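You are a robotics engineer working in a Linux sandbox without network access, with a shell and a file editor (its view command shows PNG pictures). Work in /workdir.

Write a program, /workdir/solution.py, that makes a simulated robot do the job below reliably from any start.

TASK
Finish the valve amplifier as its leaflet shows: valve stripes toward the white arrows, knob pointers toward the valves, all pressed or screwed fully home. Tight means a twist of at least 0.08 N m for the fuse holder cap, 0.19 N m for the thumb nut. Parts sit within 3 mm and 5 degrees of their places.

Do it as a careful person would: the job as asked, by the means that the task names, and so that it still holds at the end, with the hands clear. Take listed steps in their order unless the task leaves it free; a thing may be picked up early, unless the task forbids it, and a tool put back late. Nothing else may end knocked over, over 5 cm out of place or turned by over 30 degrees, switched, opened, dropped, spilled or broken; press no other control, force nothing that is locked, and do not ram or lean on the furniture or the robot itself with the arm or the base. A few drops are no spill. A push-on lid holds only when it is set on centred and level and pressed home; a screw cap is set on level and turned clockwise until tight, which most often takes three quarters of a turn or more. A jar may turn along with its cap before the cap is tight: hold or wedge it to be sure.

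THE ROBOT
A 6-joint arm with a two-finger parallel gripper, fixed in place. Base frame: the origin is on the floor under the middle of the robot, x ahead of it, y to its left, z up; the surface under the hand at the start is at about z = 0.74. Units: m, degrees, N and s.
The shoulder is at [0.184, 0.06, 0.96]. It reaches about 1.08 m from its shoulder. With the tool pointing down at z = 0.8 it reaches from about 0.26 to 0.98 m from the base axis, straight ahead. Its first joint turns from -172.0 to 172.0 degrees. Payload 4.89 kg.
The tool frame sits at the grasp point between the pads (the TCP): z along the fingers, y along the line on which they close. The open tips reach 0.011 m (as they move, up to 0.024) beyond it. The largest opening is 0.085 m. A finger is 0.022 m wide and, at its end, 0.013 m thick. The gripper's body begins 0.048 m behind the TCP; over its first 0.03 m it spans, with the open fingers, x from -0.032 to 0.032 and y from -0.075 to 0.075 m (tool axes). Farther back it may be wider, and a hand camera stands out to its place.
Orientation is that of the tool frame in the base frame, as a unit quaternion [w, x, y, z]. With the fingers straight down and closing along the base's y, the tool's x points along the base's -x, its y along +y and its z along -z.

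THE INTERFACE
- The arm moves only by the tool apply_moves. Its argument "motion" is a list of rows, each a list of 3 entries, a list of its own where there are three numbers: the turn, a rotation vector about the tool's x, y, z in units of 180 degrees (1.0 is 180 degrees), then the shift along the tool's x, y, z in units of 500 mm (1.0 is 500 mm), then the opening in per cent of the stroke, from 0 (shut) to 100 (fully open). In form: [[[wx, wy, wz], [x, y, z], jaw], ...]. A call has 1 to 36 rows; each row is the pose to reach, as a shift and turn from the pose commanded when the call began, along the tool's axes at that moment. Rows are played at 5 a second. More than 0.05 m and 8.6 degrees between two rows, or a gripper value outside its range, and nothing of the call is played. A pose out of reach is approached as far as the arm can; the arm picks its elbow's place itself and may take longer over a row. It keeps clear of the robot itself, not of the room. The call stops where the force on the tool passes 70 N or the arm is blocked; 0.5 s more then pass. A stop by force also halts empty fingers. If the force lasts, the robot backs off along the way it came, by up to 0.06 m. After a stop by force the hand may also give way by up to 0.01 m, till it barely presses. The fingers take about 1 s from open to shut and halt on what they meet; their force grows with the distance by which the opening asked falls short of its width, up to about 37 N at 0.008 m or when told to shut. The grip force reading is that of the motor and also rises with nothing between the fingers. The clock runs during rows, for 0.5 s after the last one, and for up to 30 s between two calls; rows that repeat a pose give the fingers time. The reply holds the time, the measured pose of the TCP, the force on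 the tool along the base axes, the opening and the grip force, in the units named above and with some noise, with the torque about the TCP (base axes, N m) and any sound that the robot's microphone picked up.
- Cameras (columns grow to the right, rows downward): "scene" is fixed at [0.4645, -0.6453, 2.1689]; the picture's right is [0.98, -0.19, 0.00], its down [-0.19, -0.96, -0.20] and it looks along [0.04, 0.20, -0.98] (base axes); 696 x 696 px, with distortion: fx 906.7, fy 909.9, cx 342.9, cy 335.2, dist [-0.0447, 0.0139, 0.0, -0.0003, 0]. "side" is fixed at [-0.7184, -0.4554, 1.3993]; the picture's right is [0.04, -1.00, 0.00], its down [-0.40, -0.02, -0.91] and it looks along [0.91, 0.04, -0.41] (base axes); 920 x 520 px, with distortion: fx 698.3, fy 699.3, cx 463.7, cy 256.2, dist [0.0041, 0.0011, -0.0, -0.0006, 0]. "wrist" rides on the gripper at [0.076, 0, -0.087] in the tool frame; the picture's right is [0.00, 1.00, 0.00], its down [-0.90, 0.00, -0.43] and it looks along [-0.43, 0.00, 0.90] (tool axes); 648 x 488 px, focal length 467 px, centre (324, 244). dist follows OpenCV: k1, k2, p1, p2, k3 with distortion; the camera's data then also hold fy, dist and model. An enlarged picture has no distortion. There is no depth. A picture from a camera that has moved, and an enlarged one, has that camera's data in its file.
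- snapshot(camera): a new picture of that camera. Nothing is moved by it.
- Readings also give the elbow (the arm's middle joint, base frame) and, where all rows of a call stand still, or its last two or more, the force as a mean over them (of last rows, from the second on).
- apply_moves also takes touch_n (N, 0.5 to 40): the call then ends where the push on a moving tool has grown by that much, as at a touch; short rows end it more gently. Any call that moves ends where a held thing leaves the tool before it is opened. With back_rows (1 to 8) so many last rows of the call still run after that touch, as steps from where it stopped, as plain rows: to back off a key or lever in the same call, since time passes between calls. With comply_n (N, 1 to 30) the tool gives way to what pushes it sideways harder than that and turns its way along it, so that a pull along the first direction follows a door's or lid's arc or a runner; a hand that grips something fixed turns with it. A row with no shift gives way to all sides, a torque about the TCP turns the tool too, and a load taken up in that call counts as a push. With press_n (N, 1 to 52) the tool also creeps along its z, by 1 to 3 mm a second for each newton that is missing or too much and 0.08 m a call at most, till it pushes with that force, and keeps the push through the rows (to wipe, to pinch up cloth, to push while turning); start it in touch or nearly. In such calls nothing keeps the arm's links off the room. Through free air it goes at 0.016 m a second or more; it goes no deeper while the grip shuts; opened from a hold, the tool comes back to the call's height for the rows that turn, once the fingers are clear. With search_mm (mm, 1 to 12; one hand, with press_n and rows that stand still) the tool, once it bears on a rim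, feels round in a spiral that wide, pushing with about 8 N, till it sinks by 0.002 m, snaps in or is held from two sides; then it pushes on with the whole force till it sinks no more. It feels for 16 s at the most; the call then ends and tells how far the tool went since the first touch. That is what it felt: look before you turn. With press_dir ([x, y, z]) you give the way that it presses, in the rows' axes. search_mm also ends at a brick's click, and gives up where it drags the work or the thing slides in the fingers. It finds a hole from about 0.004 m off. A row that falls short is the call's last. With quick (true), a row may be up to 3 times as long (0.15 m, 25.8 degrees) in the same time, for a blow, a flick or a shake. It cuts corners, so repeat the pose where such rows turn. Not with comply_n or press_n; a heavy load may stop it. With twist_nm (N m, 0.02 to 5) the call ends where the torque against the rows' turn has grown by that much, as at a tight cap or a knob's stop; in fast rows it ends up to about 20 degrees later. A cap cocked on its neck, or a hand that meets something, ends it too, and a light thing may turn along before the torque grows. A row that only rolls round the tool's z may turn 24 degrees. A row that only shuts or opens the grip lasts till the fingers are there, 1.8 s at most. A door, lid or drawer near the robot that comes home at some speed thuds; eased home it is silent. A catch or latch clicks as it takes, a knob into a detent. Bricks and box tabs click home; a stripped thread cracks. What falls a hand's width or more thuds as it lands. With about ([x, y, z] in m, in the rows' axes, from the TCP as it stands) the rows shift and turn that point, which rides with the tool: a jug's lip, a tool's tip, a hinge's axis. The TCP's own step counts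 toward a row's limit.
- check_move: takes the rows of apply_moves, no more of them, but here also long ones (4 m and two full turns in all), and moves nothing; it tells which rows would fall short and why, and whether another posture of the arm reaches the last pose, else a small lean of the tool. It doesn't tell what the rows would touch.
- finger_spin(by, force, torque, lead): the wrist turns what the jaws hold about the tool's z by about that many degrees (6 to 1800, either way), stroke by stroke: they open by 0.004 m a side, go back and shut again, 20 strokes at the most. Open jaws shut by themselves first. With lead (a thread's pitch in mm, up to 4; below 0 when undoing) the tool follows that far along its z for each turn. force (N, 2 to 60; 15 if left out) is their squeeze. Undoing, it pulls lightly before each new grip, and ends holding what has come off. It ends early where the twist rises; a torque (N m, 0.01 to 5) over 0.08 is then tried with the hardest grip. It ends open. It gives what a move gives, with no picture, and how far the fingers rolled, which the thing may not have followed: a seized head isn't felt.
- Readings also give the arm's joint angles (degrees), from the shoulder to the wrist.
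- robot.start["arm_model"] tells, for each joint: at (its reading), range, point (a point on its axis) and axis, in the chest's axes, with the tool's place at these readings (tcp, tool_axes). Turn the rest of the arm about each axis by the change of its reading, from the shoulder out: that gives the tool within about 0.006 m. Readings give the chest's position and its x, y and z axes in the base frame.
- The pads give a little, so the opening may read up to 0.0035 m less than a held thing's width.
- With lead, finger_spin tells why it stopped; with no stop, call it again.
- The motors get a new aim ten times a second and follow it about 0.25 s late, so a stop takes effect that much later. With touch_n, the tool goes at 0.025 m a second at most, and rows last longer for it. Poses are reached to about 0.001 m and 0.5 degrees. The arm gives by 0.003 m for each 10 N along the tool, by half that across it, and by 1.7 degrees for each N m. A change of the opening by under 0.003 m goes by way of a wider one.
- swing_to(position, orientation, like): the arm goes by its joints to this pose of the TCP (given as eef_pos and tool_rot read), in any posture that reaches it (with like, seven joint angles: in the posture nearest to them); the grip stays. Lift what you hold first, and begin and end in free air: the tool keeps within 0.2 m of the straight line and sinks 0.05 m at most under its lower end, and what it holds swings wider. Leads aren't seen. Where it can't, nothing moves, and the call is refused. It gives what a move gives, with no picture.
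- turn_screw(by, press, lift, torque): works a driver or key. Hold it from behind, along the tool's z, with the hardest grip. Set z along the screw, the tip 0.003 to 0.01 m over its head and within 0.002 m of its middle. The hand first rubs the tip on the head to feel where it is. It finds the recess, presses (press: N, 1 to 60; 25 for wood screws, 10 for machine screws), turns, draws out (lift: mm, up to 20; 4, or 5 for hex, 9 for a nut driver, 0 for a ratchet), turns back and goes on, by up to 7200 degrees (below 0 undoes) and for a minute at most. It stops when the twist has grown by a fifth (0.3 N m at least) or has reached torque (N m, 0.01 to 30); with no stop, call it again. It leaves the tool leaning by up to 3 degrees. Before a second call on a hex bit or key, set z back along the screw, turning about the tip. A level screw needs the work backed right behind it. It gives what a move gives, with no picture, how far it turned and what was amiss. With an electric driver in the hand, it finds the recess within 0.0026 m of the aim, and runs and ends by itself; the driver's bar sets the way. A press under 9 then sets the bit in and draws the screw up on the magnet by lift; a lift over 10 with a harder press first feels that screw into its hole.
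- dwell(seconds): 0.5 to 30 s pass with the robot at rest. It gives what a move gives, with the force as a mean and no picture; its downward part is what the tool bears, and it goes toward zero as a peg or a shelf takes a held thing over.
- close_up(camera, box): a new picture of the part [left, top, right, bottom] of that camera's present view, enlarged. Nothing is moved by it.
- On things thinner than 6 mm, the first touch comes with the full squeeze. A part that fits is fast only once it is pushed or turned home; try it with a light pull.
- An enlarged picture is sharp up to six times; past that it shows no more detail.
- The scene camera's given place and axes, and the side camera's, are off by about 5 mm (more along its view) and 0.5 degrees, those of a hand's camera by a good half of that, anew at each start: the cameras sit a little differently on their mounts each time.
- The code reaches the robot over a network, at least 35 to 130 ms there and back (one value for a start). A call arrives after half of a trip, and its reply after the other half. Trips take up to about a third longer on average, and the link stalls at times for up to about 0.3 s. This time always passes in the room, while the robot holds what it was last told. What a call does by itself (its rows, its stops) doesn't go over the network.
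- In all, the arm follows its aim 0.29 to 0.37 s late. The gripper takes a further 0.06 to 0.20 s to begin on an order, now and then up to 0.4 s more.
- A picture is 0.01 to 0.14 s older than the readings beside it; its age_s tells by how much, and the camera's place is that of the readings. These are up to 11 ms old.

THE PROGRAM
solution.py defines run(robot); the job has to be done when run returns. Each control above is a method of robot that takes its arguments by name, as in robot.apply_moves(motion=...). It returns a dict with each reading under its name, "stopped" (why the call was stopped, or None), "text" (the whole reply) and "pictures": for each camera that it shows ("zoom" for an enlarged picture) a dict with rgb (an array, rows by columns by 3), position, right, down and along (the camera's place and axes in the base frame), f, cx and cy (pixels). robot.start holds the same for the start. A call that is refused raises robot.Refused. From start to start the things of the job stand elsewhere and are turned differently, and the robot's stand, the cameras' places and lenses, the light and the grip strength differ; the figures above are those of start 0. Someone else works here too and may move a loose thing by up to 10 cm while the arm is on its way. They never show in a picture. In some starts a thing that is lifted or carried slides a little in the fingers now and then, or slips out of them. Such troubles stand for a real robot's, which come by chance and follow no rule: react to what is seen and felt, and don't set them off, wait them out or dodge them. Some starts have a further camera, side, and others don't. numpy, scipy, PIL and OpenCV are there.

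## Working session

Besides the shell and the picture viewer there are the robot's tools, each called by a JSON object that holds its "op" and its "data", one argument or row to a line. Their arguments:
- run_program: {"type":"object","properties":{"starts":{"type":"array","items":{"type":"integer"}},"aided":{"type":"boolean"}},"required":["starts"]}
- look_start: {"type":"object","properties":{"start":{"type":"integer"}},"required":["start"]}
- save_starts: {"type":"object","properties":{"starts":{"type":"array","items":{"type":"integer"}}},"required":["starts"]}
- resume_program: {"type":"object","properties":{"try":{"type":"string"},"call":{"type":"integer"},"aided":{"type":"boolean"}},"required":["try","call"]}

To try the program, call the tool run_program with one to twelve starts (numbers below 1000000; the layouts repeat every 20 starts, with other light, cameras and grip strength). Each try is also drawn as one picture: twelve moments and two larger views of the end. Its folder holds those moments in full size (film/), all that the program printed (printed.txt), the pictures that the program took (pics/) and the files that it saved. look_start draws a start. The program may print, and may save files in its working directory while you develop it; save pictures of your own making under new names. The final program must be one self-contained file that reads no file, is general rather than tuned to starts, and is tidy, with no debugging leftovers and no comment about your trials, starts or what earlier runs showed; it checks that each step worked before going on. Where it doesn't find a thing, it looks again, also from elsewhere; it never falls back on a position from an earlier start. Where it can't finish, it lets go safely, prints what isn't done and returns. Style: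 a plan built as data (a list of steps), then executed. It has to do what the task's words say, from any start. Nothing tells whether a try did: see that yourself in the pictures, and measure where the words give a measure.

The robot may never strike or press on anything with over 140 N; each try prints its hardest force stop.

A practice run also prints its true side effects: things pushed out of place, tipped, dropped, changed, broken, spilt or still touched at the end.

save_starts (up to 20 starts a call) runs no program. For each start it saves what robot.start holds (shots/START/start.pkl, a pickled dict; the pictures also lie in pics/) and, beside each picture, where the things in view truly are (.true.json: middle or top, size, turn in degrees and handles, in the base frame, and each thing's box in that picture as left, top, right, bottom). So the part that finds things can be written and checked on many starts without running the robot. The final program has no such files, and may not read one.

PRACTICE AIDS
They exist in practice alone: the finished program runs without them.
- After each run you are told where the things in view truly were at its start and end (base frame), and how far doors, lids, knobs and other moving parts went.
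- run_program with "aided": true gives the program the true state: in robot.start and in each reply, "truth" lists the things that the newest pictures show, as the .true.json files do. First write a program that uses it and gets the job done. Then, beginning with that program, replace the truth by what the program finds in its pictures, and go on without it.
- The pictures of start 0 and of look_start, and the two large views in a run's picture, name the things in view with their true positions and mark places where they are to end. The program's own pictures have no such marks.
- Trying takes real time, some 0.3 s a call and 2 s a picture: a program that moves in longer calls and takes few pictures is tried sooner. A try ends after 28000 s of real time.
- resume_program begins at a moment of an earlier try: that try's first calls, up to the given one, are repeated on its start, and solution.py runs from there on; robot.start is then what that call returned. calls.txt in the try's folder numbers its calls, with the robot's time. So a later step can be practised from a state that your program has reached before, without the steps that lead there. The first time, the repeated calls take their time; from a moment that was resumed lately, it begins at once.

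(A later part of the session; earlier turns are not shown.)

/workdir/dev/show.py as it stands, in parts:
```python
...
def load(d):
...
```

```bash
cd /workdir; cat src/d_room.py src/e_arm.py; cat dev/dbg.py dev/x_survey.py dev/common.py dev/show.py
```

```text
# ---------------------------------------------------------------- room for the hand

def tip_length(width):
    """How far the finger tips reach beyond the TCP at an opening."""
    return np.sqrt(57.15 ** 2 - (width / 2 - 4.9) ** 2) - 32.5


def hand_slabs(width, opening):
    """The hand as boxes: least x, greatest x, half of y, and the underside's height over the TCP."""
    tip = tip_length(width)
    return np.array([(-11, 11, opening / 2 + 13, -tip), (-13, 13, opening / 2 + 22, 24 - tip),
                     (-14, 14, opening / 2 + 31, 36 - tip), (-18, 18, 75, 34), (-30, 30, 32, 52),
                     (-37, 37, 30, 84), (-55, -30, 22, 84), (30, 100, 17, 85)])


def clearance(columns, tcp, heading, width, opening):
    """The least gap between the hand and upright columns (x, y, radius, top) on its way down to the TCP's place."""
    columns = columns[np.hypot(*(columns[:, :2] - tcp[:2]).T) < 150]
    if not len(columns):
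        return 50.0
    x, y = ((columns[:, :2] - tcp[:2]) @ pointing_down(heading)[:2, :2]).T
    low, high, half, under = hand_slabs(width, opening).T[:, :, None]
    dx, dy = np.maximum(low - x, x - high), abs(y) - half
    aside = np.hypot(np.maximum(dx, 0), np.maximum(dy, 0)) + np.minimum(np.maximum(dx, dy), 0) - columns[:, 2]
    return float(np.maximum(aside, tcp[2] + under - columns[:, 3]).min())


def block(frame, left, right, front, back, top):
    """A box as many thin columns."""
    x, y = (a.ravel() for a in np.meshgrid(np.linspace(left, right, int((right - left) / 6) + 2),
                                           np.linspace(front, back, int((back - front) / 6) + 2)))
    points = frame.world(x, y, top)
    return np.c_[points[:, :2], np.zeros(len(x)), points[:, 2]]


def part_columns(kind, base):
    tiers = {SHORT_VALVE: ((15, 58), (10, 64)), TALL_VALVE: ((16, 80), (10, 86)),
             RECTIFIER: ((21, 66), (17, 78), (14, 98))}.get(kind, ((kind.radius + 0.5, kind.height),))
    return np.array([(base[0], base[1], radius, base[2] + top) for radius, top in tiers])


def chassis_columns(chassis):
    fixtures = ([(*xy, 16, SOCKET_TOP) for xy in SOCKETS] + [(*xy, 6, 76) for xy in SHAFTS + [LAMP]]
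                + [(*xy, 6, POST_SHOULDER) for xy in POSTS] + [(*xy, 3, POST_TOP) for xy in POSTS]
                + [(*HOLDER, 10, 81), (-8, 69, 16, 107)] + [(128, y, 6, 62) for y in (-92, -98, -104)])
    x, y, radius, top = np.array(fixtures, float).T
    tops = chassis.world(x, y, top)
    return np.vstack([np.c_[tops[:, :2], radius, tops[:, 2]], block(chassis, -180, 180, -89, 101, DECK),
                      block(chassis, -152, -48, 47, 103, 112), block(chassis, 38, 157, 47, 103, 112)])


def leaflet_columns(leaflet):
    points = leaflet.world(*leaflet_points(*(a.ravel() for a in np.meshgrid(np.arange(-210, 211, 10), np.arange(5, 300, 10)))).T)
    return np.c_[points[:, :2], np.full(len(points), 5.0), points[:, 2]]


# ---------------------------------------------------------------- the arm

CAMERA_PLACE = np.array([76.2, 0.0, -86.7])
CAMERA_LEAN = 25.45
STROKE = 85.0
ARM_LENGTH, WRIST_LENGTH, WRIST_ASIDE, WRIST_AHEAD = 820.0, 242.0, 134.0, 100.0
EASE = np.array([16.0, 10.0, 7.0, 5.0, 4.0, 3.0, 2.0, 1.0, 0.0])


def cover_fingers(view, place, axes, width):
    tip = tip_length(width)
    for side in (-1, 1):
        pad = box_corners((-11.5, width / 2 - 0.3, tip - 38), (11.5, width / 2 + 8, tip + 0.5))
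        link = box_corners((-16, width / 2 - 0.3, tip - 62), (16, width / 2 + 32, tip - 40))
        cover(view, place + (np.vstack([pad, link]) * [1, side, 1]) @ axes.T)


class Arm:
    """Moves the tool to poses of the base frame and takes pictures with the hand camera."""

    def __init__(self, robot):
        self.robot = robot
        self.mount = np.zeros(6)
        self.bias = np.zeros(3)
        self.offsets = []
        self.read(robot.start)
        self.jaw = min(self.width, STROKE)
        self.resume()
        model = robot.start['arm_model']
        chest = np.array(robot.start['chest axes']).T
        self.pivot = 1000.0 * (robot.start['chest position'] + chest @ model['point'][0])

    def spare_reach(self, place, axes):
        """How far the elbow is from being stretched out with the tool at this pose."""
        wrist = place - WRIST_LENGTH * axes[:, 2] - self.pivot
        outward = np.sqrt(max(wrist[0] ** 2 + wrist[1] ** 2 - WRIST_ASIDE ** 2, 0.0)) - WRIST_AHEAD
        return ARM_LENGTH - np.hypot(outward, wrist[2])

    def within_reach(self, place, axes):
        """The place, drawn toward the robot as far as that is needed."""
        place = np.array(place, float)
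        for _ in range(60):
            if self.spare_reach(place, axes) > 10:
                break
            place -= 5 * direction(bearing(place - self.pivot))
        return place

    def read(self, reply):
        self.reply = reply
        w, x, y, z = reply['tool_rot']
        self.axes = Rotation.from_quat([x, y, z, w]).as_matrix()
        self.place = 1000.0 * np.array(reply['eef_pos']) - self.bias
        self.force = np.array(reply['contact_force'])
        self.width = 1000.0 * reply['gripper_width']
        lines = reply.get('text', '').splitlines()
        self.stopped = reply.get('stopped') or ' '.join(line for line in lines if line.startswith('out of reach'))
        self.heard = ' '.join(line for line in lines if line.startswith('heard'))

    def resume(self):
        """Takes the measured pose as the commanded one."""
        self.aim, self.aim_axes = self.place.copy(), self.axes.copy()

    def wrist_turn(self, place, heading):
        """The last joint's angle at such a pose, not wrapped beyond what the shortest turn gives."""
        swing = wrap(bearing(place - self.pivot) - bearing(self.place - self.pivot))
        return wrap(self.reply['joint angles'][-1] + swing - (heading - self.heading))

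    @property
    def heading(self):
        return bearing(self.aim_axes[:, 1]) - 90.0

    @property
    def lean(self):
        return float(np.degrees(np.arcsin(self.aim_axes[2, 0])))

    def play(self, poses, **options):
        """Runs through poses (place, axes), in as many calls as they need. False if a call was stopped."""
        for first in range(0, len(poses), 36):
            part = poses[first:first + 36]
            rows = [[list(Rotation.from_matrix(self.aim_axes.T @ axes).as_rotvec() / np.pi),
                     list(self.aim_axes.T @ (place - self.aim) / 500.0),
                     float(np.clip(100.0 * self.jaw / STROKE, 0.0, 100.0))] for place, axes in part]
            self.read(self.robot.apply_moves(motion=rows, **options))
            if self.stopped:
                self.resume()
                return False
            self.aim, self.aim_axes = part[-1]
        return True

    def route(self, stops, step=45.0, ease=True):
        """Poses along straight lines through stops (place, heading, lean), easing into the last."""
        poses = []
        here = np.r_[self.aim, 0.0, self.lean]
        roll = self.reply['joint angles'][-1]
        for k, (place, heading, lean) in enumerate(stops):
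            swing = wrap(bearing(place - self.pivot) - bearing(self.place - self.pivot))
            there = np.r_[place, roll + swing - self.wrist_turn(place, heading), lean]
            length = np.linalg.norm(there[:3] - here[:3])
            tail = EASE[EASE < length] / length if ease and k == len(stops) - 1 and length > 2 else np.zeros(1)
            count = int(max(1, np.ceil(length / step), np.ceil(np.linalg.norm(there[3:] - here[3:]) / 8.0)))
            if length < 0.01 and np.allclose(there, here, atol=0.01) and k < len(stops) - 1:
                continue
            for j, share in enumerate(np.r_[np.arange(1, count + 1) / count * (1 - tail[0]), 1 - tail[1:]]):
                turn = here[3:] + (there[3:] - here[3:]) * min((j + 1) / count, 1.0)
                poses.append((here[:3] + share * (there[:3] - here[:3]), pointing_down(self.heading + turn[0], turn[1])))
            here = there
        return poses

    def move(self, place=None, heading=None, lean=0.0, step=45.0, ease=True, **options):
        stop = (self.aim if place is None else np.array(place, float), self.heading if heading is None else heading, lean)
        return self.play(self.route([stop], step, ease), **options)

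    def travel(self, place, heading, lean=0.0, level=None, ease=True):
        """Up to a safe level, across, and down to the place, where the tool comes to rest."""
        level = max(level, place[2])
        stops = [(at_height(self.aim, level), self.heading, self.lean)] if self.aim[2] < level - 1 else []
        stops.append((at_height(place, level), heading, lean))
        if place[2] < level - 1:
            stops.append((np.array(place, float), heading, lean))
        poses = self.route(stops, ease=ease)
        return self.play(poses if ease else poses + poses[-1:] * 3)

    def settle(self, place, heading, within=0.55):
        """Nudges the tool until it reads the pose."""
        axes = pointing_down(heading)
        for _ in range(6):
            error = place - self.place
            turn = Rotation.from_matrix(axes @ self.axes.T).as_rotvec(degrees=True)
            if abs(error[:2]).max() < within and abs(error[2]) < 1.1 and abs(turn).max() < 0.6:
                break
            nudge = Rotation.from_rotvec(np.clip(0.6 * turn * (abs(turn) > 0.3), -4, 4), degrees=True).as_matrix()
            self.play([(self.aim + np.clip(0.6 * error, -10, 10), nudge @ self.aim_axes)])
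        self.aim, self.aim_axes = np.array(place, float), axes

    def set_jaw(self, width, rows=1):
        self.jaw = width
        return self.play([(self.aim, self.aim_axes)] * rows)

    def look(self, box=None):
        """A picture of the hand camera, enlarged if a box is given."""
        if box is None:
            picture = self.robot.snapshot(camera='wrist')['pictures']['wrist']
        else:
            picture = self.robot.close_up(camera='wrist', box=[int(v) for v in box])['pictures']['zoom']
        self.offsets.append((self.axes, 1000.0 * (np.array(self.reply['eef_pos']) - picture['position'])))
        view = View(picture, self.mount)
        cover_fingers(view, self.place, self.axes, self.width)
        return view

    def learn_bias(self):
        """The pose reading has a small fixed offset against the camera's place; turning the tool reveals it."""
        rows = np.vstack([np.hstack([np.eye(3), -axes]) for axes, _ in self.offsets] + [0.05 * np.eye(6)])
        values = np.concatenate([offset + axes @ CAMERA_PLACE for axes, offset in self.offsets] + [np.zeros(6)])
        bias = np.linalg.lstsq(rows, values, rcond=None)[0][:3]
        self.aim = self.aim + self.bias - bias
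        self.bias = bias
        self.read(self.reply)


def viewpoint(target, heading, lean, distance):
    """The tool's place from which the hand camera has the target in its middle at that distance."""
    axes = pointing_down(heading, lean)
    sight = axes @ [-np.sin(np.radians(CAMERA_LEAN)), 0.0, np.cos(np.radians(CAMERA_LEAN))]
    return np.asarray(target) - distance * sight - axes @ CAMERA_PLACE


import pickle, time
np.set_printoptions(precision=1, suppress=True, linewidth=200)
_log = open('log.txt', 'w')
_meta = open('meta.pks', 'wb')
def LOG(*a): print(*a, file=_log, flush=True)
_SKIP = ('clock','eef_pos','tool_rot','contact_force','wrist_torque','gripper_width','grip_force','joint angles','elbow','chest position','chest axes','mean force',"joints allow a turn about the tool's z of",'truth')
def SAY(a, tag, ref=None):
    r = a.reply; extra = [l[:110] for l in r['text'].split('\n') if l.split(':')[0] not in _SKIP]
    ref = a.aim if ref is None else ref
    LOG(tag, 't', r['clock'], 'xy', (a.place - ref)[:2], 'z %.1f' % (a.place[2] - 740), 'cz %.1f' % (a.aim[2] - 740), 'h %.1f' % (bearing(a.axes[:, 1]) - 90), 'F', a.force, 'T', r['wrist_torque'], 'w %.1f' % a.width, r['grip_force'], extra or '')
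def KEEP(a, view, tag, **kw):
    p = {k: v for k, v in view.picture.items() if k != 'rgb'}
    pickle.dump(dict(p, png=cv2.imencode('.png', view.rgb)[1], tag=tag, tool=a.place.copy(), axes=a.axes.copy(), mount=a.mount.copy(), width=a.width, clock=a.reply['clock'], **kw), _meta); _meta.flush()


def run(robot):
    arm = Arm(robot)
    truth = robot.start['truth']
    def look(tag, box=None):
        if box is None:
            r = robot.snapshot(camera='wrist')
        else:
            r = robot.close_up(camera='wrist', box=box)
        p = list(r['pictures'].values())[0]
        arm.offsets.append((arm.axes, 1000.0 * (np.array(arm.reply['eef_pos']) - p['position'])))
        v = View(p, arm.mount); KEEP(arm, v, tag, truth=r.get('truth'), chassis=(chassis.origin, chassis.yaw)); return v
    ch = [t for t in truth if 'chassis' in t['name']][0]
    chassis = Frame(np.array([ch['centre'][0] * 1000, ch['centre'][1] * 1000, 740]) - rot_z(ch['yaw']) @ [0, 5.5, 0], ch['yaw'])
    back = chassis.yaw + 90
    views = []
    def see(tag, target, turn, lean, distance):
        arm.travel(arm.within_reach(viewpoint(target, back + turn, lean, distance), pointing_down(back + turn, lean)), back + turn, lean, level=980, ease=False); SAY(arm, tag); LOG('   spare', arm.spare_reach(arm.place, arm.axes))
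        return look(tag)
    for x, y, turn, lean, distance in ((0, 0, 0, 0, 320), (-90, 0, 0, 0, 320), (-30, -90, 80, 0, 320), (30, 70, 80, 10, 320), (0, 0, 30, 25, 320), (90, 0, 0, -12, 370), (-20, 70, -90, 0, 320), (20, -90, -90, 15, 320)):
        views.append(see('cal', chassis.world(x, y, 76), turn, lean, distance))
    for reach in (10, 2):
        s = [pin_holes(v, chassis, reach) for v in views]
        chassis, arm.mount, err = adjust(views, s, chassis)
        LOG([len(x[0]) for x in s], chassis.origin, chassis.yaw, arm.mount, err)
    arm.learn_bias(); LOG('bias', arm.bias)
    print([len(x[0]) for x in s], chassis.origin, round(chassis.yaw, 2), arm.mount, round(err, 2), arm.bias)
    see('loose', chassis.world(270, 40, 0), -90, 5, 520)
    see('loose2', chassis.world(290, -40, 0), 0, 0, 450); see('loose3', chassis.world(290, 150, 0), 0, 0, 450)
    for name in ('knob', 'cap', 'can'):
        t = [t for t in truth if name in t['name']]
        if t:
            p = np.array(t[0]['centre']) * 1000
            arm.travel(at_height(p, 980), back, level=980, ease=False); look('over ' + name)
    see('left', chassis.world(-300, 50, 0), 80, 10, 470)
    v = sorted([t for t in truth if t['name'].endswith('valve')], key=lambda t: chassis.local(np.array(t['centre']) * 1000)[1])
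    a, b = np.array(v[0]['centre']) * 1000, np.array(v[-1]['centre']) * 1000
    along = bearing(b - a) - back
    for turn in (40, -40):
        see('rack', at_height((a + b) / 2 - 20 * direction(along + back), 770), along + turn, -8, 350)
    for t in v[1::2]:
        p = np.array(t['centre']) * 1000
        arm.travel(at_height(p, 900), along + back + (30 if 'tall' in t['name'] else -30), level=980, ease=False); look('pre valve'); look('prez valve', [162, 60, 486, 304])
    g = [t for t in truth if 'guard' in t['name']][0]
    see('guard', at_height(np.array(g['centre']) * 1000, 754), wrap(g['yaw'] - back + 90) % 180 - 90 + 90, 5, 340)
    r = robot.snapshot(camera='scene'); KEEP(arm, View(r['pictures']['scene']), 'scene', truth=r.get('truth'), chassis=(chassis.origin, chassis.yaw))
import sys,glob,pickle,json,time; sys.path.insert(0,'/workdir/dev')
from show import load
from mont import mont
for _f in sorted(glob.glob('/workdir/src/[a-e]*.py')): exec(compile(open(_f).read(),_f,'exec'))
np.set_printoptions(precision=1,suppress=True,linewidth=200)
def data(d):
    M=load(d); last=M[-1]
    for m in M: m['view']=View(m,last['mount'] if m['tag']!='scene' else np.zeros(6))
    for m in M:
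        if m['tag']!='scene': cover_fingers(m['view'],m['tool'],m['axes'],m['width'])
    return M,Frame(*last['chassis']),last.get('truth')
SET=['012_start%d'%s for s in (2,5,7,9,12,13,16,18)]
import sys,pickle,glob,os,cv2,numpy as np
sys.path.insert(0,os.path.dirname(__file__))
from mont import mont
def load(d):
    if not os.path.isdir(d): d=sorted(glob.glob('/workdir/runs/'+d+'*'))[-1]
    M=[]
    with open(d+'/meta.pks','rb') as f:
        while True:
            try: m=pickle.load(f)
            except Exception: break
            m['rgb']=cv2.imdecode(m.pop('png'),1); M.append(m)
    return M
if __name__=='__main__':
    M=load(sys.argv[1]); pats=sys.argv[4:]
    I=[i for i,m in enumerate(M) if not pats or str(i) in pats or any(p in m['tag'] for p in pats if not p.isdigit())]
    mont([M[i]['rgb'][...,::-1] for i in I],int(sys.argv[2]),'/tmp/a.png',float(sys.argv[3]),['%d %s'%(i,M[i]['tag']) for i in I])
```

View /workdir/start0/pics/000_scene.png

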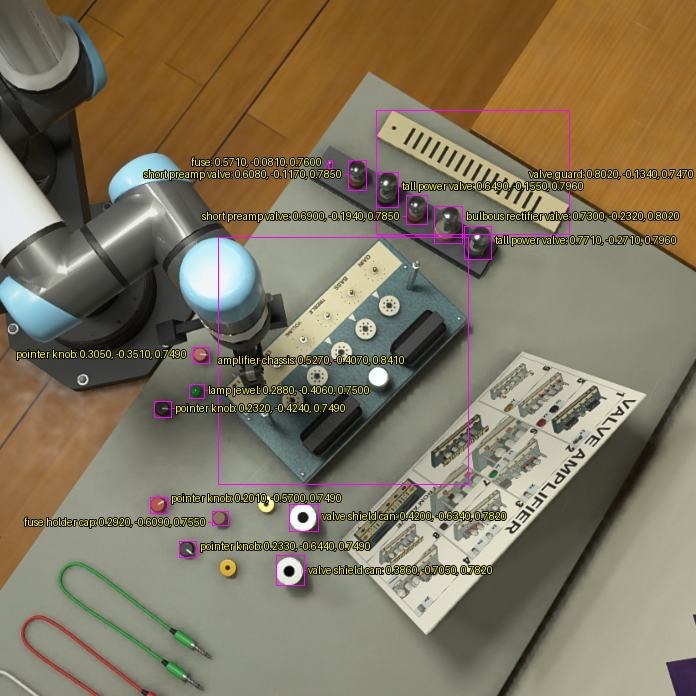

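```bash
cd /workdir; cat dev/mont.py; python3 dev/show.py 012_start5 5 0.55; python3 - <<'E'
import pickle
s=pickle.load(open('/workdir/shots/0/start.pkl','rb'))
print(s.keys()); print(s['text'][:1500])
E
python3 -c "
import json
for t in json.load(open('/workdir/shots/0/pics/000_scene.true.json')): print(t)
" | cut -c1-260
```

```text
import sys,cv2,numpy as np
def mont(ims,cols,out,scale=1,labels=None):
    h=max(i.shape[0] for i in ims); w=max(i.shape[1] for i in ims)
    rows=(len(ims)+cols-1)//cols
    M=np.zeros((rows*h,cols*w,3),np.uint8)
    for k,i in enumerate(ims):
        if i.ndim==2: i=np.dstack([i]*3)
        y,x=k//cols*h,k%cols*w
        M[y:y+i.shape[0],x:x+i.shape[1]]=i
        if labels: cv2.putText(M,str(labels[k]),(x+4,y+int(16/scale)),0,0.5/scale,(0,255,255),max(1,int(1/scale)))
    if scale!=1: M=cv2.resize(M,None,fx=scale,fy=scale,interpolation=cv2.INTER_AREA)
    cv2.imwrite(out,M)
if __name__=='__main__':
    out,cols,scale=sys.argv[1],int(sys.argv[2]),float(sys.argv[3])
    mont([cv2.imread(f) for f in sys.argv[4:]],cols,out,scale,[f.split('/')[-1][:-4] for f in sys.argv[4:]])
dict_keys(['stopped', 'text', 'clock', 'eef_pos', 'tool_rot', 'contact_force', 'wrist_torque', 'gripper_width', 'grip_force', 'joint angles', 'elbow', 'chest position', 'chest axes', 'pictures', 'arm_model'])
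clock: 0.0
eef_pos: [0.4028, -0.4024, 1.0497]
tool_rot: [0.0, 0.0, 1.0, 0.0]
contact_force: [-0.2, -0.4, 0.0]
wrist_torque: [0.0, 0.03, -0.03]
gripper_width: 0.0852
grip_force: 0.1
joint angles: [-64.3, 4.1, 0.0, 99.5, 103.6, 90.0, -64.3]
elbow: [0.0786, -0.0246, 1.3836]
chest position: [-0.0, 0.0, 0.96]
chest axes: [[1.0, 0.0, 0.0], [0.0, 1.0, 0.0], [0.0, 0.0, 1.0]]
time_s
things
```

View /tmp/a.png

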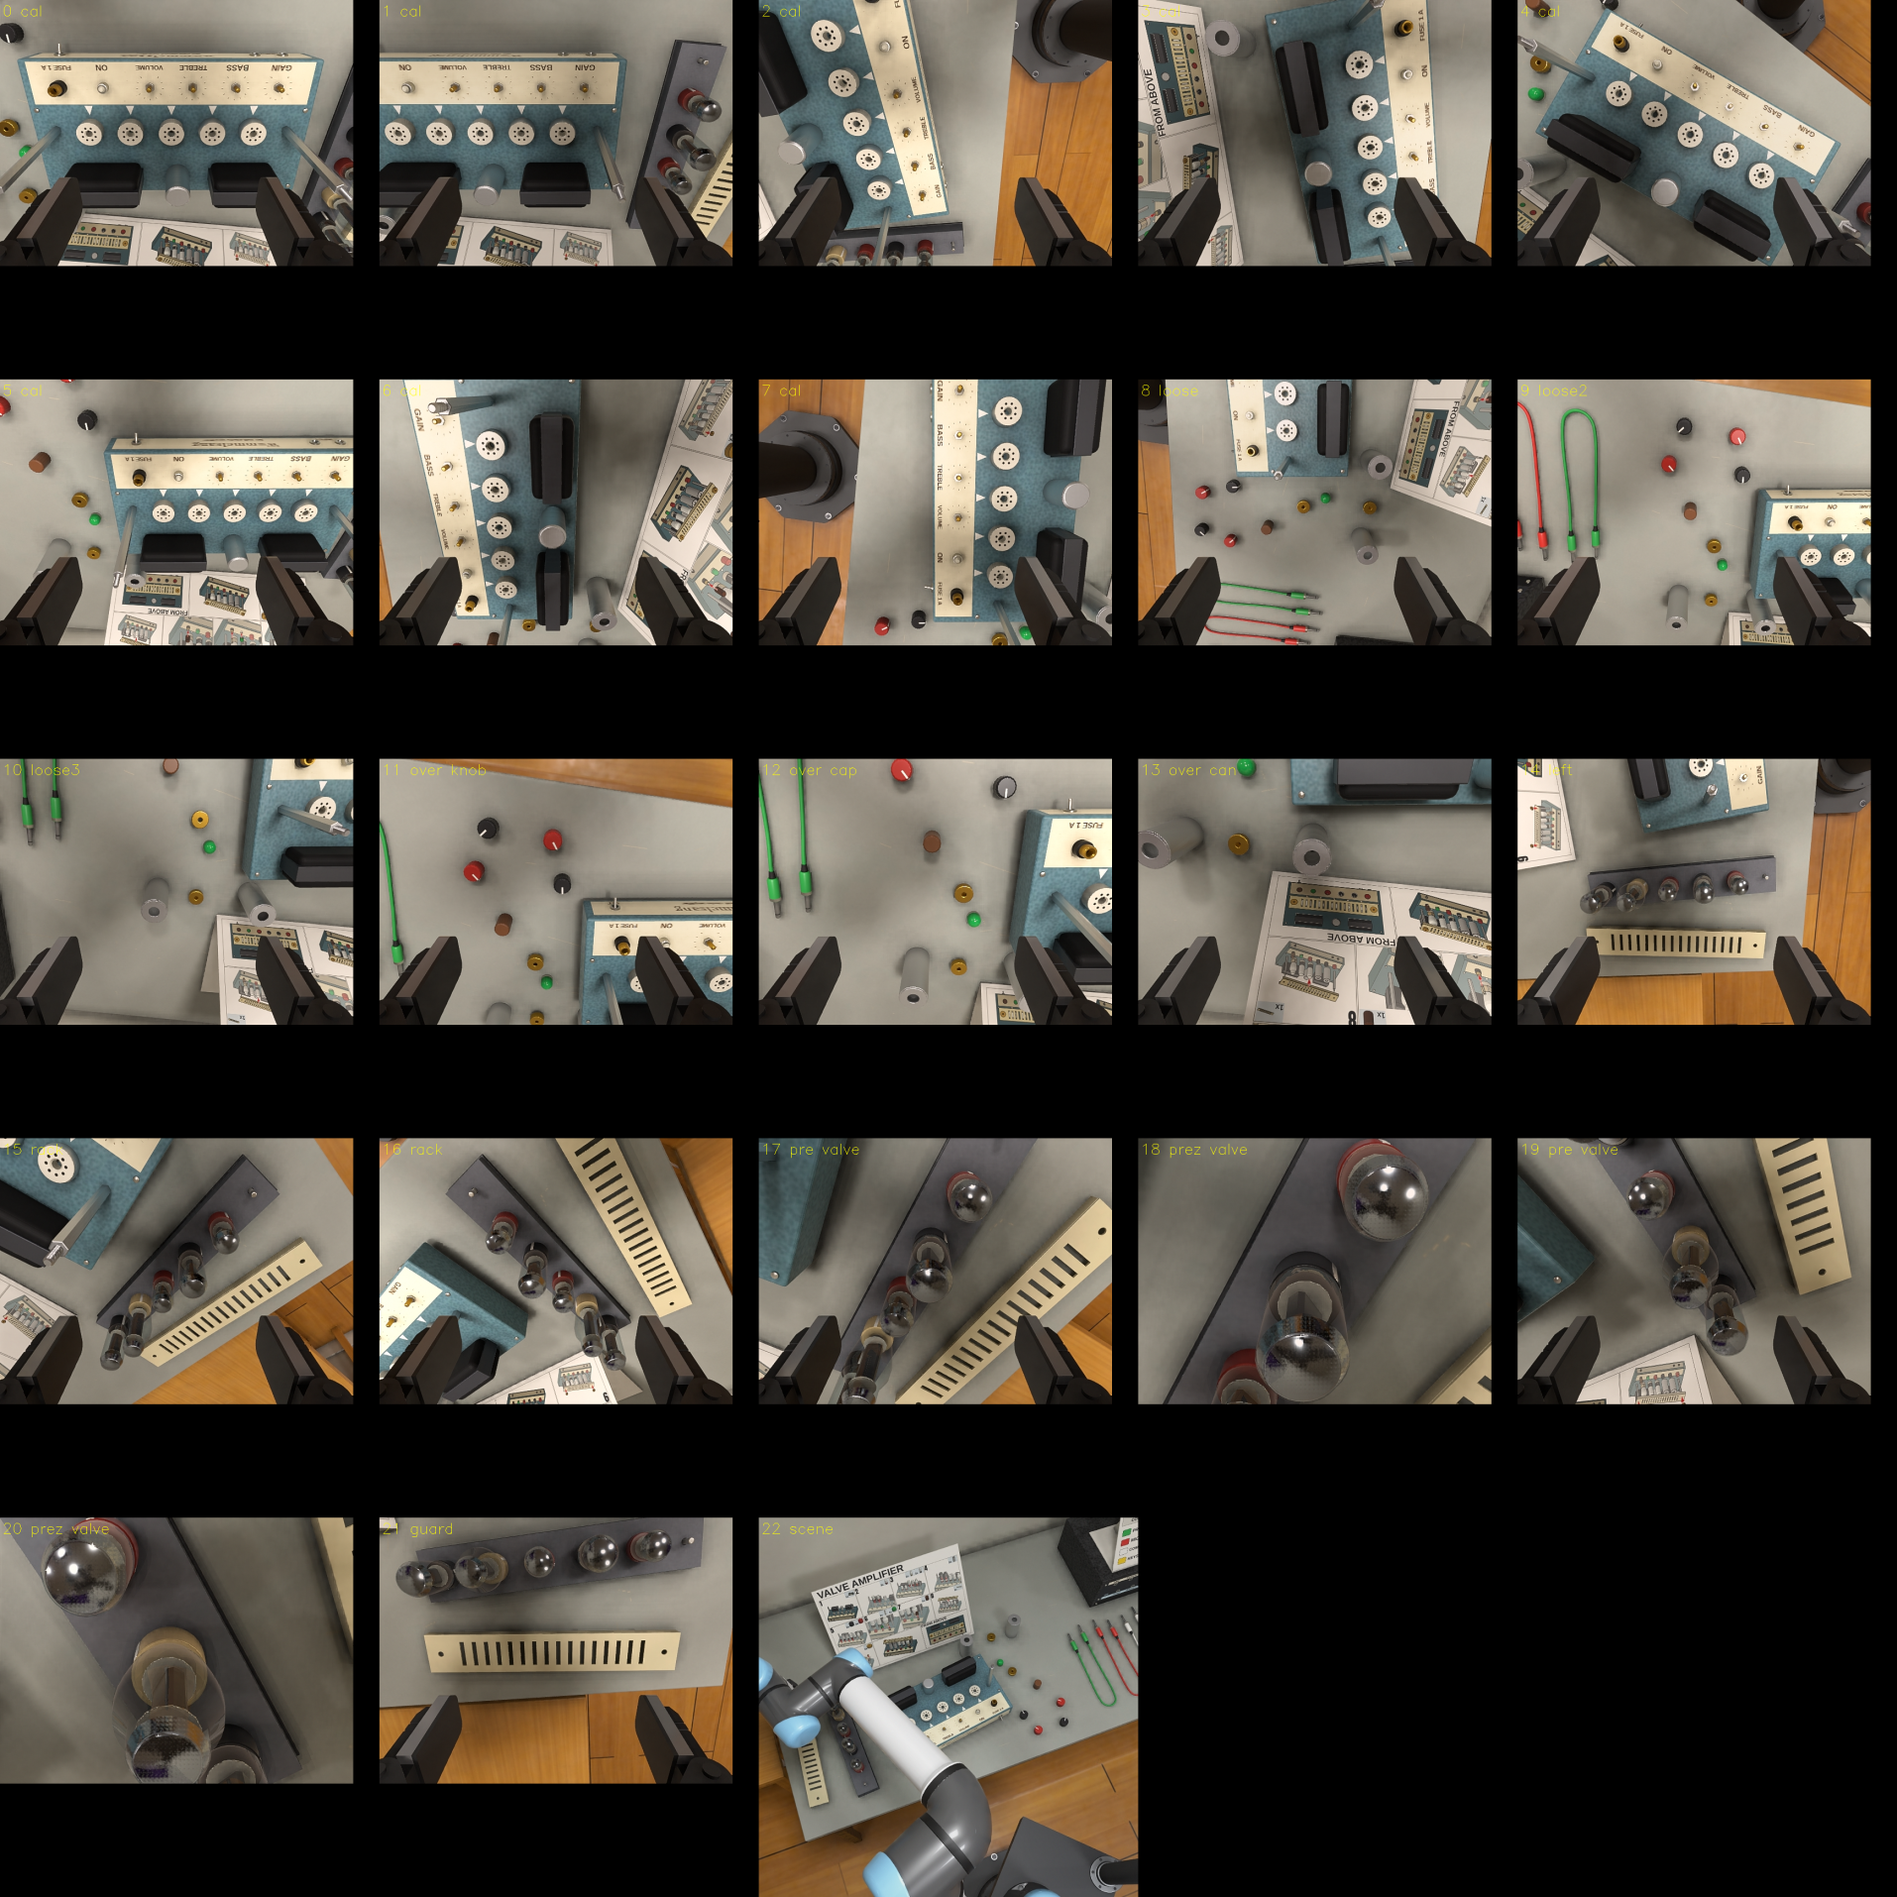

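```bash
cd /workdir; python3 - <<'E'
import pickle
s=pickle.load(open('/workdir/shots/0/start.pkl','rb'))
print(s['arm_model'])
print({k:(v if k!='rgb' else v.shape) for k,v in s['pictures']['wrist'].items()})
E
python3 -c "
import json
for t in json.load(open('/workdir/shots/0/pics/000_scene.true.json'))['things'][:4]: print(t)
" | cut -c1-400; head -c 1500 runs/012_start5/log.txt; ls runs/012_start5; grep -n -i "spin" -A3 runs/010_start3/*.txt | cut -c1-330 | head -30
```

```text
{'at': [-64.26, 4.1, 0.0, 99.53, 103.63, 90.0, -64.26], 'range': [[-170.0, 170.0], [-95.0, 112.0], [0.0, 0.0], [2.0, 164.0], [-66.0, 273.0], [-170.0, 170.0], [-175.0, 175.0]], 'point': [[0.06, 0.0, 0.0], [0.1843, 0.0599, 0.0], [0.1843, 0.0599, 0.0], [0.0795, -0.0243, 0.4239], [0.245, -0.3675, 0.3315], [0.3594, -0.3123, 0.3315], [0.4028, -0.4024, 0.2316]], 'axis': [[0.0, 0.0, 1.0], [0.9008, 0.4343, 0.0], [0.0, 0.0, 0.0], [0.9008, 0.4343, 0.0], [-0.9008, -0.4343, 0.0], [-0.4343, 0.9008, -0.0001], [0.0001, -0.0001, -1.0]], 'slides': [False, False, False, False, False, False, False], 'tcp': [0.4028, -0.4024, 0.0895], 'tool_axes': [[-1.0, 0.0001, -0.0001], [0.0, 1.0, -0.0001], [0.0001, -0.0001, -1.0]]}
{'position': array([ 0.3274, -0.4018,  1.136 ]), 'right': array([-1.8e-03,  1.0e+00, -8.0e-04]), 'down': array([0.9028, 0.0019, 0.4301]), 'along': array([ 0.4301,  0.    , -0.9028]), 'f': 467.4, 'cx': 324.0, 'cy': 244.0, 'age_s': 0.017, 'rgb': (488, 648, 3)}
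{'name': 'amplifier chassis', 'centre': [0.527, -0.407, 0.841], 'size': [0.36, 0.19, 0.203], 'yaw': -147.0, 'tilt': 0, 'foot_top_z': [0.74, 0.943], 'box': [218, 237, 468, 484]}
{'name': 'fuse', 'centre': [0.571, -0.081, 0.76], 'size': [0.006, 0.006, 0.032], 'yaw': -133.0, 'tilt': 0, 'foot_top_z': [0.744, 0.776], 'box': [328, 160, 332, 168]}
{'name': 'valve guard', 'centre': [0.802, -0.134, 0.747], 'size': [0.336, 0.054, 0.014], 'yaw': -41.0, 'tilt': 0, 'foot_top_z': [0.74, 0.754], 'box': [376, 110, 569, 234]}
{'name': 'short preamp valve', 'centre': [0.608, -0.117, 0.785], 'size': [0.03, 0.03, 0.077], 'yaw': -118.0, 'tilt': 0, 'foot_top_z': [0.747, 0.824], 'box': [348, 160, 366, 190]}
cal t 2.6 xy [0.6 1.4] z 278.3 cz 278.2 h -36.7 F [-0.4 -0.7 -0.3] T [-0.01, 0.0, -0.04] w 85.2 0.0 
   spare 318.6973545670807
cal t 4.5 xy [-0.1  1. ] z 279.7 cz 278.2 h -36.7 F [0.7 0.2 0.6] T [-0.04, -0.03, 0.0] w 85.2 0.2 
   spare 320.7823633817699
cal t 8.1 xy [ 0.1 -0.3] z 278.3 cz 278.2 h 43.0 F [ 0.4  0.1 -0.4] T [0.0, -0.04, -0.01] w 85.2 0.1 
   spare 344.92456371042516
cal t 10.6 xy [-0.1 -0.7] z 285.4 cz 285.8 h 42.9 F [-0.2 -0.2 -0.2] T [-0.01, -0.03, -0.01] w 85.2 0.0 
   spare 199.38217545769396
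cal t 13.5 xy [0.  0.7] z 284.8 cz 285.2 h -6.8 F [0.6 0.3 0. ] T [0.0, -0.03, 0.01] w 85.2 0.2 
   spare 175.11084744434254
cal t 16.3 xy [0.5 1.2] z 300.7 cz 300.8 h -37.1 F [ 0.9 -0.2 -0.1] T [-0.01, 0.01, 0.0] w 85.2 0.0 
   spare 382.8287965571385
cal t 20.2 xy [-0.9 -0.1] z 277.5 cz 278.2 h -126.8 F [ 0.1  0.4 -0.7] T [0.02, -0.02, 0.0] w 85.2 0.0 
   spare 208.16361492613885
cal t 22.9 xy [0.2 0.1] z 286.9 cz 287.2 h -127.0 F [-0.5  0.2  0.3] T [-0.01, -0.01, -0.01] w 85.2 0.0 
   spare 327.9400433346462
[40, 40, 40, 40, 40, 40, 40, 40] [ 483.4 -398.9  739.5] -126.83827288533405 [ 2.9 -1.9 -1.   0.1  0.2 -0. ] 0.1451028904079763
[40, 40, 40, 40, 40, 40, 40, 40] [ 483.4 -398.9  739.5] -126.8382935556289 [ 2.9 -1.9 -1.   0.1  0.2 -0. ] 0.14530254405403362
bias [-0.8  0.1  0.1]
loose t 27.7 xy [0.2 0.4] z 394.1 cz 393.7 h -127.0 F [-0.1  0.6  0. ] T [-0.01, 0.03, 0.0] w 85.2 0.0 
   spare 129.82847726410944
loose2 t 31.6 xy [0.6 0.1] z 319.5 cz 319.1 h -37.2 F [ 0calls.txt
film
film.png
log.txt
meta.pks
pics
printed.txt
solution.py
runs/010_start3/calls.txt:54:54 75.1 s finger_spin
runs/010_start3/calls.txt-55-55 75.1 s close_up
runs/010_start3/calls.txt:56:56 92.6 s finger_spin
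runs/010_start3/calls.txt-57-57 92.7 s close_up
runs/010_start3/calls.txt:58:58 109.8 s finger_spin
runs/010_start3/calls.txt-59-59 109.9 s close_up
runs/010_start3/calls.txt:60:60 176.3 s finger_spin
runs/010_start3/calls.txt-61-61 176.4 s close_up
runs/010_start3/calls.txt-62-62 178.5 s apply_moves
runs/010_start3/calls.txt-63-63 179.8 s apply_moves
--
runs/010_start3/calls.txt:115:115 264.1 s finger_spin
runs/010_start3/calls.txt-116-116 264.2 s close_up
runs/010_start3/calls.txt:117:117 281.7 s finger_spin
runs/010_start3/calls.txt-118-118 281.7 s close_up
runs/010_start3/calls.txt-119-119 283.7 s apply_moves
runs/010_start3/calls.txt-120-120 284.9 s apply_moves
--
runs/010_start3/calls.txt:152:152 328.1 s finger_spin
runs/010_start3/calls.txt-153-153 328.2 s close_up
runs/010_start3/calls.txt-154-154 330.1 s apply_moves
runs/010_start3/calls.txt-155-155 331.4 s apply_moves
--
runs/010_start3/log.txt:37:spin t 75.1 xy [1.5 1. ] z 114.6 cz 115.0 F [ 0.1 -1.1  0.5] T [-0.04, 0.04, -0.03] w 0.0325 0.1  ['fingers rolled: 60.0', 'strokes: 1']
runs/010_start3/log.txt-38-   heading -39.994010066563106
runs/010_start3/log.txt:39:spin t 92.6 xy [0.3 0.1] z 114.9 cz 114.6 F [0.  0.2 0.2] T [0.0, 0.0, -0.04] w 0.0325 0.1  ['fingers rolled: 180.0', 'strokes: 3']
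runs/010_start3/log.txt-40-   heading -40.203864549161715
runs/010_start3/log.txt:41:spin t 109.8 xy [-1.7 -0.7] z 115.3 cz 114.9 F [ 0.1 -0.5 -0.8] T [0.03, -0.03, -0.01] w 0.0333 0.0  ['fingers rolled: 180.0', 'strokes: 3']
runs/010_start3/log.txt-42-   heading -147.40960519037
runs/010_start3/log.txt:43:spin t 176.3 xy [-6.7 10.2] z 116.3 cz 115.3 F [ 0.  -0.2  0.5] T [-0.02, -0.03, 0.0] w 0.085 0.1 the twist at the wrist rose to the torque asked for ['fingers rolled: 115.0', 'strokes: 3', 'stopped: the twist at the wrist rose to the torque asked for']
```

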